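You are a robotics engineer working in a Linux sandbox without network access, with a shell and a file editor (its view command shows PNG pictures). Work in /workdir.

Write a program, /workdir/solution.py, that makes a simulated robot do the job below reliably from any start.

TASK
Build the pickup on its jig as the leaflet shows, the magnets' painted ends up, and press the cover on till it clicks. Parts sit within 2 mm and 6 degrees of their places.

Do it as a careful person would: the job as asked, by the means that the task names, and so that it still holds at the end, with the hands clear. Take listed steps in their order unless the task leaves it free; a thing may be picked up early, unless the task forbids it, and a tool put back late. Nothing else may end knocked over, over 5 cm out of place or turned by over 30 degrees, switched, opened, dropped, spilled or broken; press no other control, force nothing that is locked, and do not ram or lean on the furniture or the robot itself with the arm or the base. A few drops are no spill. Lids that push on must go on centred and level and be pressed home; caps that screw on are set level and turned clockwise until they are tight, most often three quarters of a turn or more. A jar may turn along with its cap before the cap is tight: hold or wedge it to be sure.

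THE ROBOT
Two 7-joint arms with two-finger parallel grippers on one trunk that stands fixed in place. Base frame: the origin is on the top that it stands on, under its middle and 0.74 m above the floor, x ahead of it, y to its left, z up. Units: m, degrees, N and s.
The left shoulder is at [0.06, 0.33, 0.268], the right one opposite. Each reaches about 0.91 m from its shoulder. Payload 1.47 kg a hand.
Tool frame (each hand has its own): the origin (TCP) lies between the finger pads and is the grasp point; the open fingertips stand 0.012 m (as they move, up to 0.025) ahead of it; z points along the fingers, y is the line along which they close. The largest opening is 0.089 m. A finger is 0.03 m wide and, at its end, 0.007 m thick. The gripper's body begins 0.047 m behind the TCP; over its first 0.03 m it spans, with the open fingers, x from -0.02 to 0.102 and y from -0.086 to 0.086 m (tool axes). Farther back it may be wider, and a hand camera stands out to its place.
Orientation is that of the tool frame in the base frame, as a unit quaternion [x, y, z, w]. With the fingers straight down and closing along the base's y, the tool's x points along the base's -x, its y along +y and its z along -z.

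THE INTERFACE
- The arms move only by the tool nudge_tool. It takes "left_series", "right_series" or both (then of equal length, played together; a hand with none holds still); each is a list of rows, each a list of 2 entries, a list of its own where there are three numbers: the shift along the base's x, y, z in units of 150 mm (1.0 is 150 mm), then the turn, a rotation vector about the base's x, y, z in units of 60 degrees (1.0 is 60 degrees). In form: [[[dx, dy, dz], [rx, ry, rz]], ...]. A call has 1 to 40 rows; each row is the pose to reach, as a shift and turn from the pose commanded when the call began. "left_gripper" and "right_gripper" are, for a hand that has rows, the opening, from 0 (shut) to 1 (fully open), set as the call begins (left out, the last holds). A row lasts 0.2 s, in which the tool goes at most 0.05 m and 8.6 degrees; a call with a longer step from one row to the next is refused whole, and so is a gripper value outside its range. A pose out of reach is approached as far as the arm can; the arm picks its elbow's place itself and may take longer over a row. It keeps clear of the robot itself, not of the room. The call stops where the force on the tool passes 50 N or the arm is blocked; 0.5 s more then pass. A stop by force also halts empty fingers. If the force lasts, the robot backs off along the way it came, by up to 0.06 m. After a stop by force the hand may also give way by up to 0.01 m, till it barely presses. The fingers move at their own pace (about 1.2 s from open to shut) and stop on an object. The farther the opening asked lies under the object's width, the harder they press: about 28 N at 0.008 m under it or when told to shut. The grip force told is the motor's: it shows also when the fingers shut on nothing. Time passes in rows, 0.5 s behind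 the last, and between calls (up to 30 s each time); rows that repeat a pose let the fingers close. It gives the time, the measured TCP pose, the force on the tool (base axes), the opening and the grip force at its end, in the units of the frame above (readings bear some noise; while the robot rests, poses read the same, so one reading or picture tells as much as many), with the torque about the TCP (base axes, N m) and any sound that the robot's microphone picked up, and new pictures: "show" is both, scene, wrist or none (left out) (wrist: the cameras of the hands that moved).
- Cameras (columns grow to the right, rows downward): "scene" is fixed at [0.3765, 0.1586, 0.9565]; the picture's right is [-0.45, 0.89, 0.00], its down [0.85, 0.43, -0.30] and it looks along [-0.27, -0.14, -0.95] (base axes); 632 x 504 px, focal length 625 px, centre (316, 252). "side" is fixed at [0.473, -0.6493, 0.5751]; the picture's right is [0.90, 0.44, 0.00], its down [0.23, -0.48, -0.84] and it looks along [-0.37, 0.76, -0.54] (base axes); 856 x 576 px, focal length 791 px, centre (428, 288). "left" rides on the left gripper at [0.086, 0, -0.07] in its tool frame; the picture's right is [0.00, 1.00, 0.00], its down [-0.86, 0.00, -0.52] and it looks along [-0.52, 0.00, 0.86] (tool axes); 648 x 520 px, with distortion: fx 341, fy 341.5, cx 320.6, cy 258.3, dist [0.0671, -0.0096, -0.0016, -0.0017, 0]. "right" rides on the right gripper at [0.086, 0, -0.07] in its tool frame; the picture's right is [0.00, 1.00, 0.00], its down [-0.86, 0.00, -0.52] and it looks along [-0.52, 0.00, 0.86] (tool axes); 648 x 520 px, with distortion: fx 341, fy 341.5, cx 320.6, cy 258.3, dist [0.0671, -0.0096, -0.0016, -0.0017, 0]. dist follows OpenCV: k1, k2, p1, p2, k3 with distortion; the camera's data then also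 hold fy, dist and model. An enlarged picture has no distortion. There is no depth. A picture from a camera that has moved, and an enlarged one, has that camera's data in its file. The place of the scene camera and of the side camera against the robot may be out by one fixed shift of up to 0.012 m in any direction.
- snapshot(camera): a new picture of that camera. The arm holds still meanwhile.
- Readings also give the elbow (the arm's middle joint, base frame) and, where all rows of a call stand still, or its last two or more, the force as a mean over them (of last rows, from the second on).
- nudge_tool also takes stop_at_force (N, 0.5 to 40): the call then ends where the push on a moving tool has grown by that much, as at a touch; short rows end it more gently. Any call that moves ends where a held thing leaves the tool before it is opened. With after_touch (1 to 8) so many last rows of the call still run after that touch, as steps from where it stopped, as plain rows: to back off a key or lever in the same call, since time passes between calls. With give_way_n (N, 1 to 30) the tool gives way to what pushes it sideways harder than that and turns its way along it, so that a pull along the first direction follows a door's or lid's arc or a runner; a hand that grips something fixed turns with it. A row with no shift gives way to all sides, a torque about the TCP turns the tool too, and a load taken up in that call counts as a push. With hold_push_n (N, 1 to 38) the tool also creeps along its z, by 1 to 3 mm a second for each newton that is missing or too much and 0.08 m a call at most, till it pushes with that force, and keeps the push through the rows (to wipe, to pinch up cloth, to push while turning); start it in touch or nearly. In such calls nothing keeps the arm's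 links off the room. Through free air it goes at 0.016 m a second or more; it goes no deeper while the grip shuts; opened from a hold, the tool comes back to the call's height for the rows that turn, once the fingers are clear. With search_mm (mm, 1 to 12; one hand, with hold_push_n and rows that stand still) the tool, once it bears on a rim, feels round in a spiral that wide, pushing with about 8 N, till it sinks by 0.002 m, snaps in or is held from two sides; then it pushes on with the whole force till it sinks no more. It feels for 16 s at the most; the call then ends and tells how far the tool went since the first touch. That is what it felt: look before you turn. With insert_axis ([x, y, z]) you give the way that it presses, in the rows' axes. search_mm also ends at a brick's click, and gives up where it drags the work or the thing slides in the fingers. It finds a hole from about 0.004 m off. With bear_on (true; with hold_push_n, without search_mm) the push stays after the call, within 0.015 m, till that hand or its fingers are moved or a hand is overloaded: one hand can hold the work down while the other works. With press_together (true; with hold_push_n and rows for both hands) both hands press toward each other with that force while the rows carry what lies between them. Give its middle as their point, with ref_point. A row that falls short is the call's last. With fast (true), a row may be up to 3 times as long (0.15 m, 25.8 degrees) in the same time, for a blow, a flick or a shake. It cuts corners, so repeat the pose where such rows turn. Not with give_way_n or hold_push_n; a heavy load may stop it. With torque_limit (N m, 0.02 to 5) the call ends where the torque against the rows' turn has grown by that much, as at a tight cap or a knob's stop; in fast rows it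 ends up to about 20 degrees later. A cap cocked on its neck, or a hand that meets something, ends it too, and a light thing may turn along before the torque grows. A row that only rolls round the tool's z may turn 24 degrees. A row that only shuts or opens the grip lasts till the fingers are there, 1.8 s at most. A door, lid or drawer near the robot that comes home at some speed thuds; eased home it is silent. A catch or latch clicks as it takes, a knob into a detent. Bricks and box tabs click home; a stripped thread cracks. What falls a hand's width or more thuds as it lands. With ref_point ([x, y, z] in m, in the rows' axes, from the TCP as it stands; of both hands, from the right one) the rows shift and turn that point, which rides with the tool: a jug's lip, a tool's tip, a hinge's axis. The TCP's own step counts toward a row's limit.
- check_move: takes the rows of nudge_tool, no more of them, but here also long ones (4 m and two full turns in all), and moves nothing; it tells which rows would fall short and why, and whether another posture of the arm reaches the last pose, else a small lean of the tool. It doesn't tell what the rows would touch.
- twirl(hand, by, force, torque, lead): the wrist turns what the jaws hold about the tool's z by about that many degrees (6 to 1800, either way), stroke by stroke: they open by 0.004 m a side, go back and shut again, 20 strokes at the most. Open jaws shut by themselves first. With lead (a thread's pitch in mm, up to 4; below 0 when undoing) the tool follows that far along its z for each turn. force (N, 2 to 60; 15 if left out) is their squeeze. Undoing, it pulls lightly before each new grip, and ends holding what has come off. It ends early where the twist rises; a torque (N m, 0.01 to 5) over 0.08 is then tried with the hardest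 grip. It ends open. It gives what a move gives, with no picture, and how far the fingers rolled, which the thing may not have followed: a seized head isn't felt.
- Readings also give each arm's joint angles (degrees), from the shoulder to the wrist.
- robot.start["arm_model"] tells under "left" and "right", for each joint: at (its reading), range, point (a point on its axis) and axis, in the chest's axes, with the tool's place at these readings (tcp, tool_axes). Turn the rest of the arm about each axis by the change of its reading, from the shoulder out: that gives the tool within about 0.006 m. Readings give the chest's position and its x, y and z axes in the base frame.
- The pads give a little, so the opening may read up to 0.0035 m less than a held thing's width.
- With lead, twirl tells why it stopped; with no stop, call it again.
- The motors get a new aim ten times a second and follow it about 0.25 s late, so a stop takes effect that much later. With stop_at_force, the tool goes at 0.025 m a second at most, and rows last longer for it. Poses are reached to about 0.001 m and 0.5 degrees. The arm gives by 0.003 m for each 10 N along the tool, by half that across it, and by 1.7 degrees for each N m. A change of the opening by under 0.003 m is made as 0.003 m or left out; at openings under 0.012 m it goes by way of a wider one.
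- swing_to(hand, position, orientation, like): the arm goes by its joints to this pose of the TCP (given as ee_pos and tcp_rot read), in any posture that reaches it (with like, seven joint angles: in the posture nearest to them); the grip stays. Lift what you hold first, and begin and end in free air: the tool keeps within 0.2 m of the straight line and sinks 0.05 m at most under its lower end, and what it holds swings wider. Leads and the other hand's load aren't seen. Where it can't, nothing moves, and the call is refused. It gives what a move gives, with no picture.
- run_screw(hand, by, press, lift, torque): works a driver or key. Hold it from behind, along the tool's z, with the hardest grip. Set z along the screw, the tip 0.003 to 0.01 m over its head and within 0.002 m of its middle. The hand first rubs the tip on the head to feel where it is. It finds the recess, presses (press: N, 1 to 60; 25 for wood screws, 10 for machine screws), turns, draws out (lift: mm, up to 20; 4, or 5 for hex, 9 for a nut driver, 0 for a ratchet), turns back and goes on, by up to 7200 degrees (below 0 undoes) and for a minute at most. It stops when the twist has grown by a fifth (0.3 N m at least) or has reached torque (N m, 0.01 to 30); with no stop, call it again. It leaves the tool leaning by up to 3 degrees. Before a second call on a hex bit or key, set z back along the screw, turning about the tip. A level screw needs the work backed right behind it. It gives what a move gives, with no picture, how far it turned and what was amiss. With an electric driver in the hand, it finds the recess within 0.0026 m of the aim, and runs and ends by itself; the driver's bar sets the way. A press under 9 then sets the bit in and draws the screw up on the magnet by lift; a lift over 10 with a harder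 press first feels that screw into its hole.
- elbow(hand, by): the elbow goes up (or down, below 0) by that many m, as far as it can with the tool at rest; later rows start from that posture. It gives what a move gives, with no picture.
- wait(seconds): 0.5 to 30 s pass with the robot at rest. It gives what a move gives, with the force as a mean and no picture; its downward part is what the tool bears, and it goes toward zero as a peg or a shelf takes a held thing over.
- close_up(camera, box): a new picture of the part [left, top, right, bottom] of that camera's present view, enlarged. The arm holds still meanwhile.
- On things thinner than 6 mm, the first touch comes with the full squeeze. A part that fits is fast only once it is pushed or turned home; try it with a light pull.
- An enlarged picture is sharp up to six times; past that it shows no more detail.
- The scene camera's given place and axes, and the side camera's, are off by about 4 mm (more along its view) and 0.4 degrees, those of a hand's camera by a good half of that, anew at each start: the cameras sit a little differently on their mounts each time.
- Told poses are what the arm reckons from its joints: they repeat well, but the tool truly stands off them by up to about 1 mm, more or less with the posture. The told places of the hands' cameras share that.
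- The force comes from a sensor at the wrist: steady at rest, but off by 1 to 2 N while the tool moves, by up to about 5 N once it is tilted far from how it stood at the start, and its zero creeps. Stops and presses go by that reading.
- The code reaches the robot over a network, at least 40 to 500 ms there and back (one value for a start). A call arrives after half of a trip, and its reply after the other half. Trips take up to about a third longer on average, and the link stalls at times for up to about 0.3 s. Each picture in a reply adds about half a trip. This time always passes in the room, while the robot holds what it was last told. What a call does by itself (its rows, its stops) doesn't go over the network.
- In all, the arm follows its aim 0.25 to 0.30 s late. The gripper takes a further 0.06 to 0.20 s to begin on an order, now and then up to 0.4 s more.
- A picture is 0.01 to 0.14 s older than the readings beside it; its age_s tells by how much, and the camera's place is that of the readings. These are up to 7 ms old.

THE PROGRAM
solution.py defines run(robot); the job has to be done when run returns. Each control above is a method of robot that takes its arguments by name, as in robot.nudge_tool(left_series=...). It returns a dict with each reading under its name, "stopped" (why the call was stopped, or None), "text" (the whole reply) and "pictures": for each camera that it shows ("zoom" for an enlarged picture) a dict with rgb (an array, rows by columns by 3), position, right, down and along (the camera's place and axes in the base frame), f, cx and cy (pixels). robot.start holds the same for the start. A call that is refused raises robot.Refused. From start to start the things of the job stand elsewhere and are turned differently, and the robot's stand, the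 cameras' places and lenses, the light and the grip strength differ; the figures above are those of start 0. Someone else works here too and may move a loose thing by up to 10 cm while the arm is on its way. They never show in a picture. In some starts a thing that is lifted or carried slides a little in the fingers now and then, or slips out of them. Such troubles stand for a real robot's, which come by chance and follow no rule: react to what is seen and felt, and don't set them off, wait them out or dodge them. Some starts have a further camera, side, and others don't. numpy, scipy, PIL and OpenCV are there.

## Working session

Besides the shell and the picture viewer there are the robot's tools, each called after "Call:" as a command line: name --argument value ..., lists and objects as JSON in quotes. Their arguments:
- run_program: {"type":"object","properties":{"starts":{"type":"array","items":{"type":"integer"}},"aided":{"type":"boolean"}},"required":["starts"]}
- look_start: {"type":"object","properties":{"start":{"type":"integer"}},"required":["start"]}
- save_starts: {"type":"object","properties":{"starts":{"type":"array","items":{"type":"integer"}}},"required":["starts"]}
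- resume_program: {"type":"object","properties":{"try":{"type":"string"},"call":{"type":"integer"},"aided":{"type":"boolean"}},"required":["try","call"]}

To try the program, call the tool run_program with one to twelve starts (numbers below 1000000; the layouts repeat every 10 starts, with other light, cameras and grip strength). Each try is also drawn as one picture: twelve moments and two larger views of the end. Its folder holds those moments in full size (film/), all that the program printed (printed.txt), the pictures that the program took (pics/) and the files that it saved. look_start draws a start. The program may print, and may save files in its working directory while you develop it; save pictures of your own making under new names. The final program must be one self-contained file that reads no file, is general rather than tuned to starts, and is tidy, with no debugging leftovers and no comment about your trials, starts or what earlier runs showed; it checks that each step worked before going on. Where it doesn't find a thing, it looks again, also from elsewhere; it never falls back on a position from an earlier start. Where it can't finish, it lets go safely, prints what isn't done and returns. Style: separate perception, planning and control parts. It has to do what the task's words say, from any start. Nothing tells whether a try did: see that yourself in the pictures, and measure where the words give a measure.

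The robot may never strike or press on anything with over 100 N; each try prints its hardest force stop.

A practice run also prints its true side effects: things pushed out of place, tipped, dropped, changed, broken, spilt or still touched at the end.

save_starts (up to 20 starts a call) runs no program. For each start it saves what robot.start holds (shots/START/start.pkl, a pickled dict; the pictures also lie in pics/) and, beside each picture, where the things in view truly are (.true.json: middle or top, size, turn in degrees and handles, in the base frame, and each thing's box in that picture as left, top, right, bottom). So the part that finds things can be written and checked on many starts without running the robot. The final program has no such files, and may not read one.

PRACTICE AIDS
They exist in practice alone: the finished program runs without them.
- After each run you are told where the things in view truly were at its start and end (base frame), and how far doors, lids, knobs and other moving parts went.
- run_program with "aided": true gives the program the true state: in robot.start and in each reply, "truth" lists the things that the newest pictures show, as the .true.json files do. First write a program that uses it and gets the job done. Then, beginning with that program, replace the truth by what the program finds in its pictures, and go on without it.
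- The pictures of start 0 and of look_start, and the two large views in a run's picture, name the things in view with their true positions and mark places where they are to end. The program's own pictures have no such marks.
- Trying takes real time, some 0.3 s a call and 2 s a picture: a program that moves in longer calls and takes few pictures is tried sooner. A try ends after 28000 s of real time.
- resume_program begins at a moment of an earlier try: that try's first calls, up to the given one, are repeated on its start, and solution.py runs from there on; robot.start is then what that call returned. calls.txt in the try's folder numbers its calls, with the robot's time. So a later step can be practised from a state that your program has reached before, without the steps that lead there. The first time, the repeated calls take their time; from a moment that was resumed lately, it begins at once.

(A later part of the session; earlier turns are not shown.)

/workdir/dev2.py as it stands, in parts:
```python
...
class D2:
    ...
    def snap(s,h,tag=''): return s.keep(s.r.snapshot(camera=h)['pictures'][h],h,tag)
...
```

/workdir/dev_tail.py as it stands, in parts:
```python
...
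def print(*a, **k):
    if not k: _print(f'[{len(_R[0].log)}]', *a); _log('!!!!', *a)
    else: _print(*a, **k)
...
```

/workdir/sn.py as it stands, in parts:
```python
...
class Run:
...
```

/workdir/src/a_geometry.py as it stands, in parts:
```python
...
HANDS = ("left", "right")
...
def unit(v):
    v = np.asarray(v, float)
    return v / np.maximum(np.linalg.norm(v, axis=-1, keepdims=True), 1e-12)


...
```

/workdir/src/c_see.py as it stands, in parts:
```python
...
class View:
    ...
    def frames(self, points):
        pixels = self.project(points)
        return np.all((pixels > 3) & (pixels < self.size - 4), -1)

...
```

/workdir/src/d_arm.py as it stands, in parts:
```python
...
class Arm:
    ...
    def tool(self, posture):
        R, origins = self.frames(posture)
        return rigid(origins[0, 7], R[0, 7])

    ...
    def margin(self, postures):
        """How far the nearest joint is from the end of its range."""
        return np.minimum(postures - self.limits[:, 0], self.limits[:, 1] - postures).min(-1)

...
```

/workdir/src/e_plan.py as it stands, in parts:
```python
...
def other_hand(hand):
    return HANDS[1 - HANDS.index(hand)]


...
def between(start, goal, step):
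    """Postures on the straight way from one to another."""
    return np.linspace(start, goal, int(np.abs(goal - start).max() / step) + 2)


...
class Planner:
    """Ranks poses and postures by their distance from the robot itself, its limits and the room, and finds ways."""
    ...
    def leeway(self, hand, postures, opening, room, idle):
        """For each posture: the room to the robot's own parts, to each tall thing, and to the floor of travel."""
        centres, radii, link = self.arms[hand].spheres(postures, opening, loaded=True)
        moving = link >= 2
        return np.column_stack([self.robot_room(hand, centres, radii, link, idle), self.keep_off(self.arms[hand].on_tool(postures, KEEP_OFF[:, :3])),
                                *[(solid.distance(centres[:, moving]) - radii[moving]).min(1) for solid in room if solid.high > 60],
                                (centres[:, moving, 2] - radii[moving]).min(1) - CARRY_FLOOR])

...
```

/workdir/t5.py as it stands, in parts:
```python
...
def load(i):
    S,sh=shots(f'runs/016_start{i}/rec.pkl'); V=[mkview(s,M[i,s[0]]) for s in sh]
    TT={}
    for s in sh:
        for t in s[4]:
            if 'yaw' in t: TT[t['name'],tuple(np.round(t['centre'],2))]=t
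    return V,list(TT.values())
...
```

```bash
cd /workdir && cat > t38.py <<'E'
exec(open('sn.py').read().split("if __name__")[0])
np.set_printoptions(precision=0,suppress=True,linewidth=200)
import os
seen=set()
for d in sorted(glob.glob('runs/0*')):
    if not os.path.exists(d+'/snap.pkl') or int(d[5:8])<17: continue
    R=Run(d[5:]); P=Planner(R.S); rd=dict(R.S)
    for k,(n,kw,r) in enumerate(R.L,1):
        if isinstance(r,dict): rd.update(r); continue
        if n!='swing_to': continue
        h=kw['hand']; a=np.array(rd[h+'_joint angles']); b=np.array(kw['like']); key=(d,tuple(a.round()),tuple(b.round()))
        if key in seen: continue
        seen.add(key); idle=np.array(rd[other_hand(h)+'_joint angles'])
        Q=between(a,b,2.5); L=P.leeway(h,Q,rd[h+'_grip_width']*1e3,[],idle); pts=P.arms[h].frames(Q)[1][:,7]
        u=unit(pts[-1]-pts[0]); off=pts-pts[0]; off=np.linalg.norm(off-np.outer(off@u,u),axis=1).max()
        print(d[5:],k,h[0],a,b,'min',L.min(0),'ends',L[[0,-1]].min(0),'off',round(off),'sink',round(min(pts[0,2],pts[-1,2])-pts[:,2].min()),pts[-1],r[9:40])
E
python3 t38.py
```

```text
019_start4 79 r [ 32.  15.  61.  88. -11.  82. -70.] [ 59.  -4.  42.  61.  11.  89. -29.] min [166.  57.  49.  46. 163.] ends [166.  57.  49.  46. 163.] off 33 sink 0 [-92. 134. 647.] it found no way there; nothing 
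021_start0 76 l [-94. -22.  52. 162. 144. -28. -72.] [-83. -26.  69. 167. 135. -26. -72.] min [-12. 454. 219. 108.  11.] ends [-12. 454. 219. 108.  11.] off 3 sink 0 [164. 566. 126.] it found no way there; nothing 
021_start0 145 l [-69. -32.  57. 149.  88.  21.  27.] [-89. -37.  88. 163. 137. -17. -31.] min [  8. 432. 181. 142.  25.] ends [  8. 433. 184. 142.  25.] off 36 sink 0 [245. 560. 132.] it found no way there; nothing 
021_start0 185 l [-104.  -25.   56.  161.  152.  -25.  -84.] [-96. -28.  68. 164. 148. -26. -77.] min [ 13. 458. 226. 100.  11.] ends [ 13. 458. 226. 100.  11.] off 1 sink 0 [119. 569. 123.] it found no way there; nothing 
021_start0 220 l [-60. -44.  43. 150.  62.  31.  69.] [-74. -53.  65. 165. 100.  -4.  29.] min [-15. 379. 109. 213. 160.] ends [-15. 379. 111. 213. 160.] off 22 sink 0 [340. 582. 266.] it found no way there; nothing 
021_start6 73 r [ 31.  -7.  55.  88. -21.  86. -79.] [ 49. -28.  35.  65.  -6.  93. -50.] min [162. 106.  51. 176. 163.] ends [162. 123.  51. 176. 163.] off 28 sink 0 [ 11.   8. 743.] it found no way there; nothing 
022_start14 73 r [ 34.   6.  58.  95. -29.  89. -81.] [ 62. -18.  38.  71. -15. 100. -45.] min [154. 121.  43. 103. 163.] ends [154. 131.  53. 103. 163.] off 30 sink 0 [ -1.  52. 632.] it found no way there; nothing 
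022_start5 58 r [-28.   1.  80. 134. -95.  10. -97.] [ -37.  -57.   70.  151. -123.  -70.  -97.] min [ 32. 251.  51. 117.   6.] ends [ 32. 254.  51. 117.  10.] off 33 sink 4 [ 167. -119.  121.] it found no way there; nothing 
022_start5 85 r [ 24. -21.  35. 143. -40.   6.  16.] [ -6. -39.  53. 147. -82. -32.  50.] min [119. 179. 153. 177. 163.] ends [119. 179. 153. 185. 163.] off 37 sink 0 [237. 104. 271.] it found no way there; nothing 
022_start5 86 r [ 24. -21.  35. 143. -40.   6.  16.] [ -6. -39.  53. 147. -81. -32.  49.] min [119. 178. 153. 177. 163.] ends [119. 178. 153. 184. 163.] off 37 sink 0 [237. 105. 271.] it found no way there; nothing 
022_start5 88 r [ 24. -21.  35. 143. -40.   6.  16.] [-19. -23.  42. 140. -80. -38.  78.] min [134. 209. 186. 197. 163.] ends [134. 209. 186. 197. 163.] off 34 sink 0 [385.  43. 337.] it found no way there; nothing 
022_start5 246 l [ 76.  20. -21. 117. -68. -10.  89.] [  74.   40.  -20.   88. -118.  -35.  105.] min [139. 105. 161.  89.  10.] ends [139. 105. 161.  90.  10.] off 33 sink 0 [ 250. -274.  119.] it found no way there; nothing 
022_start5 250 l [ 76.  20. -21. 117. -68. -10.  89.] [  84.   43.  -34.   90. -107.  -41.   99.] min [131. 105. 161.  90.  10.] ends [131. 105. 161.  90.  10.] off 30 sink 0 [ 250. -274.  119.] it found no way there; nothing 
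022_start6 72 r [ 30.  -5.  56.  87. -21.  87. -80.] [ 49. -28.  35.  64.  -6.  93. -51.] min [162. 103.  54. 173. 163.] ends [162. 126.  54. 173. 163.] off 29 sink 0 [ 14.  11. 740.] it found no way there; nothing 
022_start8 81 l [ 77. -10.  -3.  48.  -8.  66. -13.] [ 68.  10.  -8.  56. -21.  23. -25.] min [184. 121. 255. 519. 163.] ends [184. 121. 255. 519. 163.] off 16 sink 0 [ 360. -216.  849.] it found no way there; nothing 
```

```bash
cd /workdir && cat > t39.py <<'E'
exec(open('sn.py').read().split("if __name__")[0])
np.set_printoptions(precision=0,suppress=True,linewidth=200)
import os
rows=[]
for d in sorted(glob.glob('runs/0*')):
    if not os.path.exists(d+'/rec.pkl') or int(d[5:8])<14: continue
    S,L=pickle.load(open(d+'/rec.pkl','rb')); rd=dict(S)
    for k,(n,kw,r) in enumerate(L,1):
        if n=='swing_to' and 'like' in kw:
            h=kw['hand']; a=np.array(rd[h+'_joint angles']); b=np.array(kw['like']); ok=isinstance(r,dict)
            rows.append((d[5:],k,h,a,b,np.array(r[h+'_joint angles']) if ok else None))
        if isinstance(r,dict): rd.update(r)
pickle.dump(rows,open('q4.pkl','wb')); print(len(rows))
E
python3 t39.py; python3 - <<'E'
import pickle,numpy as np
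np.set_printoptions(precision=0,suppress=True,linewidth=200)
rows=pickle.load(open('/workdir/q4.pkl','rb'))
for d,k,h,a,b,c in rows:
    if c is not None and (b[5]<12 or np.abs(c-b).max()>14): print(d,k,h[0],a,b,round(np.abs(c-b).max()))
E
```

```text
2195
016_start0 11 l [148.  33. 120.  75.   4.  60.  -2.] [144.  27.  -0.  63. -22. 117. 138.] 128
016_start0 12 l [128.  29.  99.  73.   0.  97.  10.] [141. -38. -57. 119.   3.  84. -90.] 156
016_start0 13 l [121.  23.  99.  78.   1.  94.   1.] [  84.  -16.  -17.  117.   27.   92. -114.] 118
018_start4 80 r [ 89. -13.  -8.  85.  -0.  86.  -7.] [ 98.   3. -21. 131.  -5.  62. -11.] 17
019_start1 6 r [-97. -52.  11. 110.  11. 118.  92.] [-112.  -90.   27.  113.   23.  149.   90.] 47
019_start9 139 l [ 53.   6.  20. 128.   6.  56.  40.] [ 73.   0.   2. 136.   1.  44.  60.] 19
021_start0 71 l [-74. -58.  24. 126.  86.  16.  24.] [-98. -72.  35. 129. 135. -24. -36.] 47
021_start0 72 l [-54. -47.  30. 136.  88. -63.  -4.] [-88. -69.  69. 140. 149. -39. -26.] 5
021_start0 73 l [-87. -66.  70. 141. 144. -40. -21.] [-77. -65. 102. 152. 162. -54. -16.] 2
021_start0 74 l [-77. -67. 102. 151. 163. -54. -19.] [-99. -24.  55. 161. 149. -27. -78.] 6
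021_start0 77 l [-94. -22.  52. 162. 144. -28. -72.] [-75. -22.  43. 163. 144. -24. -69.] 3
021_start0 78 l [-78. -22.  46. 163. 146. -24. -71.] [-31. -14.  52. 157. 124. -15. -51.] 3
021_start0 79 l [-29. -14.  50. 157. 121. -16. -48.] [ 12.  -7.  61. 150. 103.  -6. -34.] 3
021_start0 109 l [-58. -53.  34. 156. 110.  30.  37.] [-64. -51.  80. 160. 154. -43. -60.] 6
021_start0 110 l [-62. -47.  81. 161. 150. -44. -54.] [-103.  -25.   56.  161.  152.  -25.  -84.] 7
021_start0 112 l [-98. -23.  53. 162. 147. -26. -77.] [-82. -17.  46. 159. 148. -30. -78.] 1
021_start0 113 l [-81. -17.  46. 159. 148. -30. -78.] [-65. -23.  55. 153. 138. -13. -61.] 5
021_start0 114 l [-64. -23.  55. 154. 134. -13. -56.] [-47. -30.  63. 147. 127.   4. -44.] 2
021_start0 146 l [-69. -32.  57. 149.  88.  21.  27.] [-70. -28.  95. 160. 130. -20. -42.] 5
021_start0 147 l [-69. -26.  95. 161. 126. -21. -38.] [-104.  -25.   57.  160.  153.  -26.  -84.] 7
021_start0 149 l [-99. -23.  54. 161. 148. -27. -77.] [-75. -14.  47. 155. 153. -33. -72.] 3
021_start0 150 l [-78. -15.  49. 155. 154. -33. -74.] [-60. -26.  37. 141. 146. -11. -59.] 3
021_start0 151 l [-59. -26.  37. 142. 143. -11. -56.] [-44. -38.  26. 128. 139.  11. -46.] 1
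021_start0 181 l [-66. -24.  36. 140.  92.  16.  19.] [-71. -22.  58. 133. 114.  -8.  -1.] 4
021_start0 182 l [-72. -23.  60. 134. 111.  -6.   3.] [-80. -20.  74. 150. 143. -31. -21.] 5
021_start0 183 l [-78. -18.  74. 151. 139. -32. -16.] [-103.  -25.   55.  161.  152.  -25.  -84.] 1
021_start0 186 l [-104.  -25.   56.  161.  152.  -25.  -84.] [-52. -23.  49. 156. 159.  -5. -39.] 6
021_start0 187 l [-52. -23.  50. 157. 154.  -5. -33.] [-64. -41.  36. 144. 140. -10. -96.] 6
021_start0 188 l [-63. -41.  36. 145. 134. -11. -90.] [ -77.  -59.   23.  132.  121.  -15. -154.] 7
021_start0 189 l [ -75.  -59.   23.  134.  114.  -16. -147.] [-43. -53.  26. 109. 100. -15. -94.] 15
021_start0 190 l [-28. -48.  24. 110.  87. -26. -90.] [ -9. -46.  29.  86.  78. -14. -34.] 2
021_start0 191 l [-10. -47.  29.  87.  78. -14. -32.] [ 25. -40.  32.  63.  57. -14.  26.] 6
021_start0 221 l [-60. -44.  43. 150.  62.  31.  69.] [-64. -33.  66. 148. 106.   7.  11.] 1
021_start0 222 l [-64. -32.  65. 148. 106.   6.  10.] [-69. -21.  88. 146. 149. -17. -47.] 6
021_start0 223 l [-68. -20.  89. 147. 144. -17. -42.] [-84. -22.  72. 154. 149. -22. -63.] 7
021_start0 224 l [-82. -21.  72. 155. 144. -23. -55.] [-99. -24.  55. 162. 149. -27. -78.] 5
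021_start0 226 l [-93. -22.  51. 162. 145. -28. -73.] [-93. -19.  54. 162. 144. -30. -74.] 5
021_start0 227 l [-88. -17.  50. 162. 140. -32. -70.] [-86. -25.  61. 161. 139. -33. -77.] 6
021_start0 228 l [-80. -22.  56. 162. 134. -36. -71.] [-60. -25.  68. 156. 128. -11. -71.] 7
021_start0 229 l [-59. -24.  69. 156. 122. -12. -64.] [-34. -25.  76. 151. 116.  11. -65.] 1
021_start0 302 l [-42. -30.  14. 149.  72.  42.  26.] [-44. -29.  19. 164. 111.  10. -33.] 1
021_start0 303 l [-43. -29.  19. 164. 110.  10. -32.] [-54. -50.  77. 148. 141. -50. -81.] 4
021_start0 304 l [-52. -46.  77. 148. 137. -52. -77.] [-77. -37.  65. 154. 146. -38. -82.] 6
021_start0 305 l [-74. -34.  64. 155. 141. -40. -76.] [-100.  -25.   52.  161.  152.  -27.  -84.] 7
021_start0 307 l [-95. -23.  50. 162. 147. -28. -77.] [-51. -24.  72. 156. 137. -36. -47.] 4
021_start0 308 l [-49. -22.  70. 157. 134. -38. -43.] [-29. -28.  60. 138. 120. -13. -38.] 4
021_start0 309 l [-28. -27.  59. 139. 116. -13. -34.] [ -7. -31.  47. 120. 103.  11. -30.] 0
021_start7 35 r [ 79.   5.   4. 134.   8.  30. -25.] [ 70. -24. -10. 160.   8.   3. -33.] 1
022_start0 71 r [ 65. -14. -13.  91. -70.  35.   4.] [  60.   -6.  -24.  116. -109.   -1.    7.] 6
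022_start0 72 r [  55.   -6.  -18.  115. -111.   -2.   10.] [  51.    1.  -31.  141. -146.  -39.   10.] 10
022_start0 73 r [  41.    1.  -21.  141. -146.  -38.   10.] [  38.  -29.  -64.  152. -122.  -43.  -15.] 2
022_start0 74 r [  36.  -27.  -63.  152. -121.  -45.  -16.] [  45.    3.  -39.  154. -161.  -59.    9.] 1
022_start0 89 r [  43.    3.  -36.  154. -162.  -58.   10.] [  42.   -7.  -27.  122. -135.  -37.    9.] 2
022_start0 90 r [  44.   -6.  -29.  122. -135.  -38.    9.] [  40.  -16.  -17.   90. -109.  -16.    8.] 4
022_start0 91 r [  38.  -16.  -16.   91. -105.  -17.    5.] [ 38. -26.  -8.  59. -82.   5.   8.] 1
022_start0 115 r [ 82. -35. -12.  68. -43.  70.  -1.] [ 82. -40. -23.  94. -94.  34.   2.] 106
022_start0 116 r [ -24.  -21.   21.   59. -141.  -33.  102.] [  78.  -44.  -34.  121. -142.   -4.    3.] 3
022_start0 117 r [  79.  -45.  -35.  122. -139.   -3.   -1.] [  62.  -21.  -37.  138. -151.  -31.    6.] 4
022_start0 118 r [  58.  -20.  -34.  138. -148.  -32.    3.] [  46.    3.  -39.  154. -161.  -59.    9.] 2
022_start0 133 r [  43.    3.  -37.  154. -162.  -58.   10.] [  40.  -36.  -15.  148. -140.  -22.  -19.] 2
022_start1 6 r [-97. -52.  11. 110.  11. 118.  92.] [-112.  -90.   27.  113.   23.  149.   90.] 47
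022_start1 139 r [ 53. -27. -64.  68. -97.  16.  69.] [  45.  -28.  -85.   76. -131.  -13.   91.] 7
022_start1 140 r [  43.  -28.  -84.   78. -124.  -13.   84.] [  50.  -24.  -98.   83. -149.  -50.  114.] 4
022_start1 141 r [  50.  -22. -100.   84. -145.  -51.  111.] [  55.  -20. -111.   91. -167.  -87.  137.] 1
022_start1 142 r [  56.  -20. -112.   91. -166.  -87.  136.] [  59.   15. -108.  123. -160.  -75.  121.] 5
022_start1 143 r [  54.   19. -107.  124. -156.  -77.  116.] [  62.   50. -105.  155. -152.  -64.  105.] 3
022_start1 153 r [  62.   52. -105.  155. -150.  -65.  103.] [ 138.   56.  -94.  140. -145.  -71.  103.] 1
022_start1 165 r [ 139.   56.  -96.  141. -143.  -70.  101.] [ 107.   32. -138.  158. -152.  -50.  126.] 6
022_start1 175 r [ 100.   36. -134.  159. -148.  -52.  119.] [ 156.   36. -117.  151. -140.  -54.   98.] 5
022_start1 187 r [ 154.   40. -117.  153. -137.  -57.   93.] [  73.   51. -100.  136. -111.  -77.  -55.] 3
022_start1 188 r [  74.   48. -100.  136. -112.  -74.  -54.] [  69.   40. -108.  155. -163.  -55.  -75.] 0
022_start1 198 r [  70.   39. -107.  155. -163.  -55.  -73.] [ 104.   41.  -98.  147. -159.  -59.  -69.] 1
022_start1 199 r [ 104.   40.  -98.  147. -159.  -59.  -68.] [ 139.   42.  -89.  140. -154.  -64.  -64.] 1
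022_start1 211 r [ 139.   42.  -90.  140. -155.  -64.  -64.] [ 131.   11. -105.  128. -167.  -34.    2.] 6
022_start1 212 r [ 128.   14. -105.  129. -161.  -34.   -3.] [ 119.    9.  -67.  112. -114.  -29.  -43.] 3
022_start1 231 r [ 88. -40. -10.  74.  35.  84. -33.] [ 91. -49. -19. 107.  66.  58. -64.] 184
022_start1 233 r [ 88. -56. -26. 140.  99.  36. -94.] [  95.  -68.  -37.  173.  130.    6. -126.] 12
022_start1 234 r [  98.  -68.  -42.  171.  138.    4. -138.] [  70.  -51.  -43.  165.  138.  -23. -141.] 5
022_start1 235 r [  72.  -53.  -43.  166.  134.  -24. -136.] [  46.  -35.  -49.  158.  147.  -52. -156.] 2
022_start1 245 r [  49.  -38.  -50.  158.  144.  -54. -152.] [  95.  -32.  -58.  153.  146.  -52. -145.] 1
022_start1 246 r [  96.  -33.  -58.  153.  145.  -52. -144.] [ 141.  -27.  -65.  147.  147.  -50. -138.] 1
022_start1 260 r [ 140.  -28.  -64.  148.  146.  -50. -138.] [ 144.  -53.  -75.  155.  149.  -67. -106.] 0
022_start1 270 r [ 144.  -54.  -75.  155.  149.  -67. -105.] [119. -59. -74. 151. 147. -59. -72.] 1
022_start1 282 r [120. -60. -75. 151. 146. -60. -72.] [142. -70. -66. 139. 138. -36. -61.] 2
022_start1 283 r [142. -72. -65. 139. 137. -38. -59.] [163. -81. -56. 128. 131. -13. -49.] 54
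022_start1 284 r [139. -55. -53. 140.  95.  19.   5.] [149. -70. -45. 110. 104.  12. -39.] 39
022_start1 285 r [111. -38. -47. 115. 118.  50. -19.] [134. -60. -34.  93.  78.  36. -30.] 29
022_start2 53 r [ 78. -36. -12. 126.  -5.  38. 132.] [ 70. -59.  -8.  98. -14.  51. 108.] 56
022_start5 57 r [ -15.   67.  100.  135.  -67.   81. -147.] [-31.   1.  83. 134. -96.  11. -96.] 3
022_start5 84 r [ 55.  -3.  18. 139.   1.  45. -16.] [ 24. -21.  35. 143. -40.   7.  17.] 1
022_start5 92 r [ 24. -21.  35. 143. -40.   6.  16.] [  2. -34.  34. 132. -55.  -8.  47.] 1
022_start5 93 r [  1. -35.  34. 133. -54.  -9.  46.] [-21. -48.  32. 122. -71. -23.  77.] 5
022_start5 94 r [-18. -46.  31. 123. -68. -20.  72.] [-29. -52.  51. 136. -97. -46.  80.] 2
022_start5 95 r [-27. -50.  51. 136. -99. -44.  80.] [ -37.  -57.   70.  151. -123.  -70.   82.] 1
022_start5 107 r [ -36.  -56.   70.  150. -125.  -69.   85.] [ -17.  -44.   31.  129. -127.  -71.   96.] 0
022_start5 108 r [ -17.  -44.   31.  128. -127.  -71.   96.] [   1.  -32.   -8.  107. -129.  -73.  106.] 1
022_start5 109 r [  -1.  -32.   -7.  108. -128.  -73.  105.] [  53.   -0.  -72.  132. -140.  -61.  117.] 8
022_start5 110 r [  45.   -0.  -64.  133. -140.  -61.  117.] [ 106.   32. -136.  158. -151.  -50.  127.] 6
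022_start5 120 r [  99.   36. -132.  159. -147.  -52.  121.] [ 151.   31. -105.  143. -142.  -53.  123.] 4
022_start5 134 r [ 154.   35. -110.  146. -138.  -53.  118.] [ 138.   18.  -83.  120. -103.  -12.   88.] 6
022_start5 245 l [ 74.   1. -19. 143. -30.  15.  86.] [ 75.  20. -21. 116. -74. -10.  95.] 6
022_start8 6 r [-97. -51.  12. 110.  10. 118.  93.] [-112.  -90.   27.  113.   23.  149.   90.] 46
022_start8 59 r [ -27.   41.   88.  141.  -52.   32. -131.] [ -32.   22.   73.  141.  -41.  -10. -115.] 3
022_start8 60 r [ -31.   22.   73.  140.  -44.  -10. -112.] [ 18.   7.  11. 128. -83. -36. -92.] 0
022_start8 61 r [ 18.   7.  11. 128. -83. -36. -91.] [  68.   -7.  -51.  115. -125.  -61.  -68.] 5
022_start8 62 r [  63.   -6.  -46.  116. -124.  -62.  -69.] [ 118.  -21. -113.  103. -167.  -87.  -45.] 3
022_start8 63 r [ 116.  -23. -110.  103. -168.  -87.  -43.] [ 137.    9. -118.  129. -154.  -71.  -66.] 7
022_start8 64 r [ 131.   11. -113.  130. -152.  -72.  -69.] [ 157.   38. -123.  156. -140.  -55.  -88.] 2
022_start8 76 r [ 157.   40. -124.  157. -139.  -56.  -91.] [ 140.   23.  -93.  128. -104.  -14.  -68.] 1
022_start8 119 r [ 78. -32. -13.  54.  41.  59. -54.] [  69.  -35.  -26.   68.   79.    7. -108.] 1
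022_start8 120 r [  70.  -36.  -26.   68.   79.    7. -108.] [  59.  -38.  -39.   83.  118.  -44. -161.] 3
022_start8 121 r [  60.  -40.  -38.   84.  115.  -45. -159.] [  54.  -39.  -46.  120.  130.  -50. -157.] 2
022_start8 122 r [  56.  -40.  -46.  120.  128.  -51. -156.] [  49.  -39.  -53.  158.  142.  -55. -153.] 2
022_start8 132 r [  49.  -40.  -53.  158.  141.  -55. -152.] [116. -29. -48. 155. 152. -49. -28.] 2
022_start8 144 r [114. -27. -44. 156. 153. -48. -28.] [ 76. -33. -55. 154. 145. -52.   4.] 1
022_start8 154 r [ 74. -32. -55. 154. 146. -51.   2.] [136. -29. -59. 150. 147. -50.  12.] 1
022_start8 170 r [136. -28. -59. 150. 148. -50.  12.] [121. -27. -54. 128. 126. -29.  12.] 1
022_start8 171 r [121. -28. -54. 127. 126. -30.  12.] [105. -27. -49. 105. 104.  -9.  12.] 8
022_start8 187 l [75. 37.  1. 88. -1. 40.  1.] [ 52.   3.   7. 125.  -6.  11. -34.] 1
022_start8 252 r [ 70. -48. -25.  65.  61.  30. -70.] [  60.  -57.  -38.   78.   92.  -10. -105.] 29
022_start8 253 r [ 31. -37. -50.  83. 109.  18. -88.] [  51.  -65.  -50.   91.  122.  -50. -140.] 3
022_start8 254 r [  52.  -67.  -48.   91.  119.  -51. -138.] [  67.  -64.  -54.  128.  107.  -66. -136.] 2
022_start8 255 r [  66.  -62.  -54.  129.  108.  -64. -136.] [  66.  -42.  -78.  156.  145.  -71. -140.] 2
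022_start8 265 r [  67.  -42.  -78.  156.  145.  -71. -140.] [123. -69. -71. 154. 139. -64. -60.] 2
022_start8 283 r [123. -67. -71. 154. 141. -62. -61.] [119. -70. -53. 135. 117. -40. -52.] 1
022_start8 284 r [119. -70. -54. 134. 118. -40. -53.] [116. -74. -36. 116.  94. -18. -44.] 3
022_start8 285 r [116. -73. -36. 115.  96. -18. -46.] [112. -77. -19.  97.  70.   5. -35.] 1
```

```bash
cd /workdir && cat > t40.py <<'E'
exec(open('sn.py').read().split("if __name__")[0])
np.set_printoptions(precision=0,suppress=True,linewidth=200)
rows=pickle.load(open('q4.pkl','rb')); R=Run('022_start1'); P=Planner(R.S); print(P.arms['left'].limits.T)
def jac(arm,q):
    Rm,o=(a[0] for a in arm.frames(q)); axes=np.array([Rm[i+1][:,1 if i%2 else 2] for i in range(7)])*arm.signs[:,None]
    return np.vstack([np.cross(axes,o[7]-o[1:]).T/300,axes.T])
S=[]; seen=set()
for d,k,h,a,b,c in rows:
    if int(d[:3])<17: continue
    arm=P.arms[h]; s=np.linalg.svd(jac(arm,b))[1][-1]; bad=c is None or np.abs(c-b).max()>20
    S.append((s,bad))
    if bad and not d.startswith('021_start0') and tuple(b.round()) not in seen:
        seen.add(tuple(b.round())); print(d,k,h[0],b,c,f's{s:.3f}',arm.tool(b)[:3,3],'m',round(arm.margin(b)))
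S=np.array(S)
for lo,hi in ((0,.03),(.03,.06),(.06,.1),(.1,.15),(.15,.2),(.2,.3),(.3,2)):
    m=(S[:,0]>=lo)&(S[:,0]<hi); print(lo,hi,m.sum(),int(S[m,1].sum()))
E
python3 t40.py
```

```text
[[-175. -116. -175.   -3. -175.  -95. -175.]
 [ 175.  118.  175.  181.  175.  178.  175.]]
019_start1 6 r [-112.  -90.   27.  113.   23.  149.   90.] [-72. -66.  35. 118.  24. 130. 137.] s0.589 [ 243. -260.  389.] m 26
019_start4 79 r [ 59.  -4.  42.  61.  11.  89. -29.] None s0.150 [-92. 134. 647.] m 64
021_start6 73 r [ 49. -28.  35.  65.  -6.  93. -50.] None s0.192 [ 11.   8. 743.] m 68
022_start0 115 r [ 82. -40. -23.  94. -94.  34.   2.] [ -24.  -21.   21.   59. -141.  -33.  102.] s0.293 [ 409. -154.  884.] m 76
022_start1 231 r [ 91. -49. -19. 107.  66.  58. -64.] [ -67.   20.  127.   66. -108.  -75.  121.] s0.394 [ 90. -52. 809.] m 67
022_start1 283 r [163. -81. -56. 128. 131. -13. -49.] [139. -55. -53. 140.  95.  19.   5.] s0.244 [109. 144. 449.] m 12
022_start1 284 r [149. -70. -45. 110. 104.  12. -39.] [111. -38. -47. 115. 118.  50. -19.] s0.156 [304.  72. 729.] m 26
022_start1 285 r [134. -60. -34.  93.  78.  36. -30.] [105. -42. -41.  93. 106.  63. -28.] s0.318 [ 265. -128.  932.] m 41
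022_start14 73 r [ 62. -18.  38.  71. -15. 100. -45.] None s0.204 [ -1.  52. 632.] m 74
022_start2 53 r [ 70. -59.  -8.  98. -14.  51. 108.] [ 24. -54.  -8.  96.  41.  60.  74.] s0.355 [ 226. -217.  850.] m 57
022_start5 58 r [ -37.  -57.   70.  151. -123.  -70.  -97.] None s0.411 [ 168. -119.  121.] m 25
022_start5 85 r [ -6. -39.  53. 147. -82. -32.  50.] None s0.133 [237. 104. 271.] m 34
022_start5 86 r [ -6. -39.  53. 147. -81. -32.  49.] None s0.133 [237. 105. 271.] m 34
022_start5 88 r [-19. -23.  42. 140. -80. -38.  78.] None s0.170 [385.  43. 337.] m 41
022_start5 246 l [  74.   40.  -20.   88. -118.  -35.  105.] None s0.176 [ 250. -274.  119.] m 57
022_start5 250 l [  84.   43.  -34.   90. -107.  -41.   99.] None s0.185 [ 250. -274.  119.] m 54
022_start6 72 r [ 49. -28.  35.  64.  -6.  93. -51.] None s0.191 [ 15.  11. 740.] m 67
022_start8 81 l [ 68.  10.  -8.  56. -21.  23. -25.] None s0.190 [ 360. -216.  848.] m 59
022_start8 252 r [  60.  -57.  -38.   78.   92.  -10. -105.] [ 31. -37. -50.  83. 109.  18. -88.] s0.026 [ 365. -715.  871.] m 59
0 0.03 2 1
0.03 0.06 9 1
0.06 0.1 339 0
0.1 0.15 37 8
0.15 0.2 135 46
0.2 0.3 370 4
0.3 2 1242 15
```

```bash
cd /workdir && cat > t41.py <<'E'
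# things that turn up at a new place away from the jig and from the hands
exec(open('lib.py').read())
import os
for d in sorted(glob.glob('runs/0*')):
    if not os.path.exists(d+'/rec.pkl') or int(d[5:8])<int(sys.argv[1]): continue
    try: S,L=pickle.load(open(d+'/rec.pkl','rb'))
    except Exception: continue
    rd=dict(S); known=[(x['name'],np.array(x['centre'])*1e3) for x in S.get('truth',[]) if 'centre' in x]; out=[]
    for k,(n,kw,r) in enumerate(L,1):
        if not isinstance(r,dict): continue
        rd.update(r)
        for x in r.get('truth') or []:
            if 'centre' not in x: continue
            c=np.array(x['centre'])*1e3; same=[p for nm,p in known if nm==x['name']]
            if same and min(np.linalg.norm(p-c) for p in same)<4: continue
            jig=[p for nm,p in known if nm=='pickup jig']
            if any(np.linalg.norm(c-1e3*np.array(rd[h+'_ee_pos']))<50 for h in HANDS) or (jig and x['name']!='pickup jig' and np.linalg.norm((c-jig[0])[:2])<30): continue
            cap={'red-tipped pole magnet':2,'blue-tipped pole magnet':4}.get(x['name'],1)
            if len(same)>=cap: out.append(f"{k} {x['name'][:14]} {c.round()} t{x.get('tilt')} from {min(same,key=lambda p:np.linalg.norm(p-c)).round()}")
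            known.append((x['name'],c))
    if out: print(d[5:],out[:5])
E
python3 t41.py 10
```

```text
016_start8 ['1 blue plug [ 341. -800.    6.] t90 from [ 301. -800.    6.]']
016_start9 ['1 blue plug [ 301. -700.    6.] t90 from [ 341. -700.    6.]']
018_start4 ['254 red-tipped pol [82. 43.  3.] t90 from [ 142. -160.   11.]', '255 red-tipped pol [69. 45.  3.] t90 from [82. 43.  3.]']
019_start1 ['18 carton [117. 460.  11.] t0 from [247. 460.   9.]']
019_start9 ['3 blue plug [ 301. -700.    6.] t90 from [ 341. -700.    6.]']
021_start0 ['26 carton [  53. -660.    9.] t0 from [ 183. -660.   11.]', '31 red plug [ 41. 600.   6.] t90 from [ 81. 600.   6.]', '75 blue plug [-41. 600.   6.] t90 from [ -1. 600.   6.]', '306 yellow plug [-83. 600.   6.] t90 from [-123.  600.    6.]']
021_start4 ['154 red plug [ 219. -600.    6.] t90 from [ 259. -600.    6.]', '154 blue plug [ 341. -600.    6.] t90 from [ 301. -600.    6.]', '161 carton [117. 660.  11.] t0 from [247. 660.   9.]']
021_start6 ['168 yellow plug [ 423. -600.    6.] t90 from [ 383. -600.    6.]', '169 red plug [ 219. -600.    6.] t90 from [ 259. -600.    6.]', '169 blue plug [ 341. -600.    6.] t90 from [ 301. -600.    6.]', '175 carton [117. 660.  11.] t0 from [247. 660.   9.]']
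021_start7 ['48 carton [247. 610.   9.] t0 from [117. 610.  11.]', '249 pickup leaflet [506. -30. 133.] t0 from [499. -31. 133.]']
022_start1 ['18 carton [117. 460.  11.] t0 from [247. 460.   9.]']
022_start14 ['167 red plug [ 259. -600.    6.] t90 from [ 219. -600.    6.]']
022_start5 ['230 wound bobbin [291. -79.  13.] t103 from [180.  50.  17.]']
022_start8 ['1 blue plug [ 341. -800.    6.] t90 from [ 301. -800.    6.]', '17 carton [117. 460.  11.] t0 from [247. 460.   9.]', '254 yellow plug [ 383. -800.    6.] t90 from [ 423. -800.    6.]']
```

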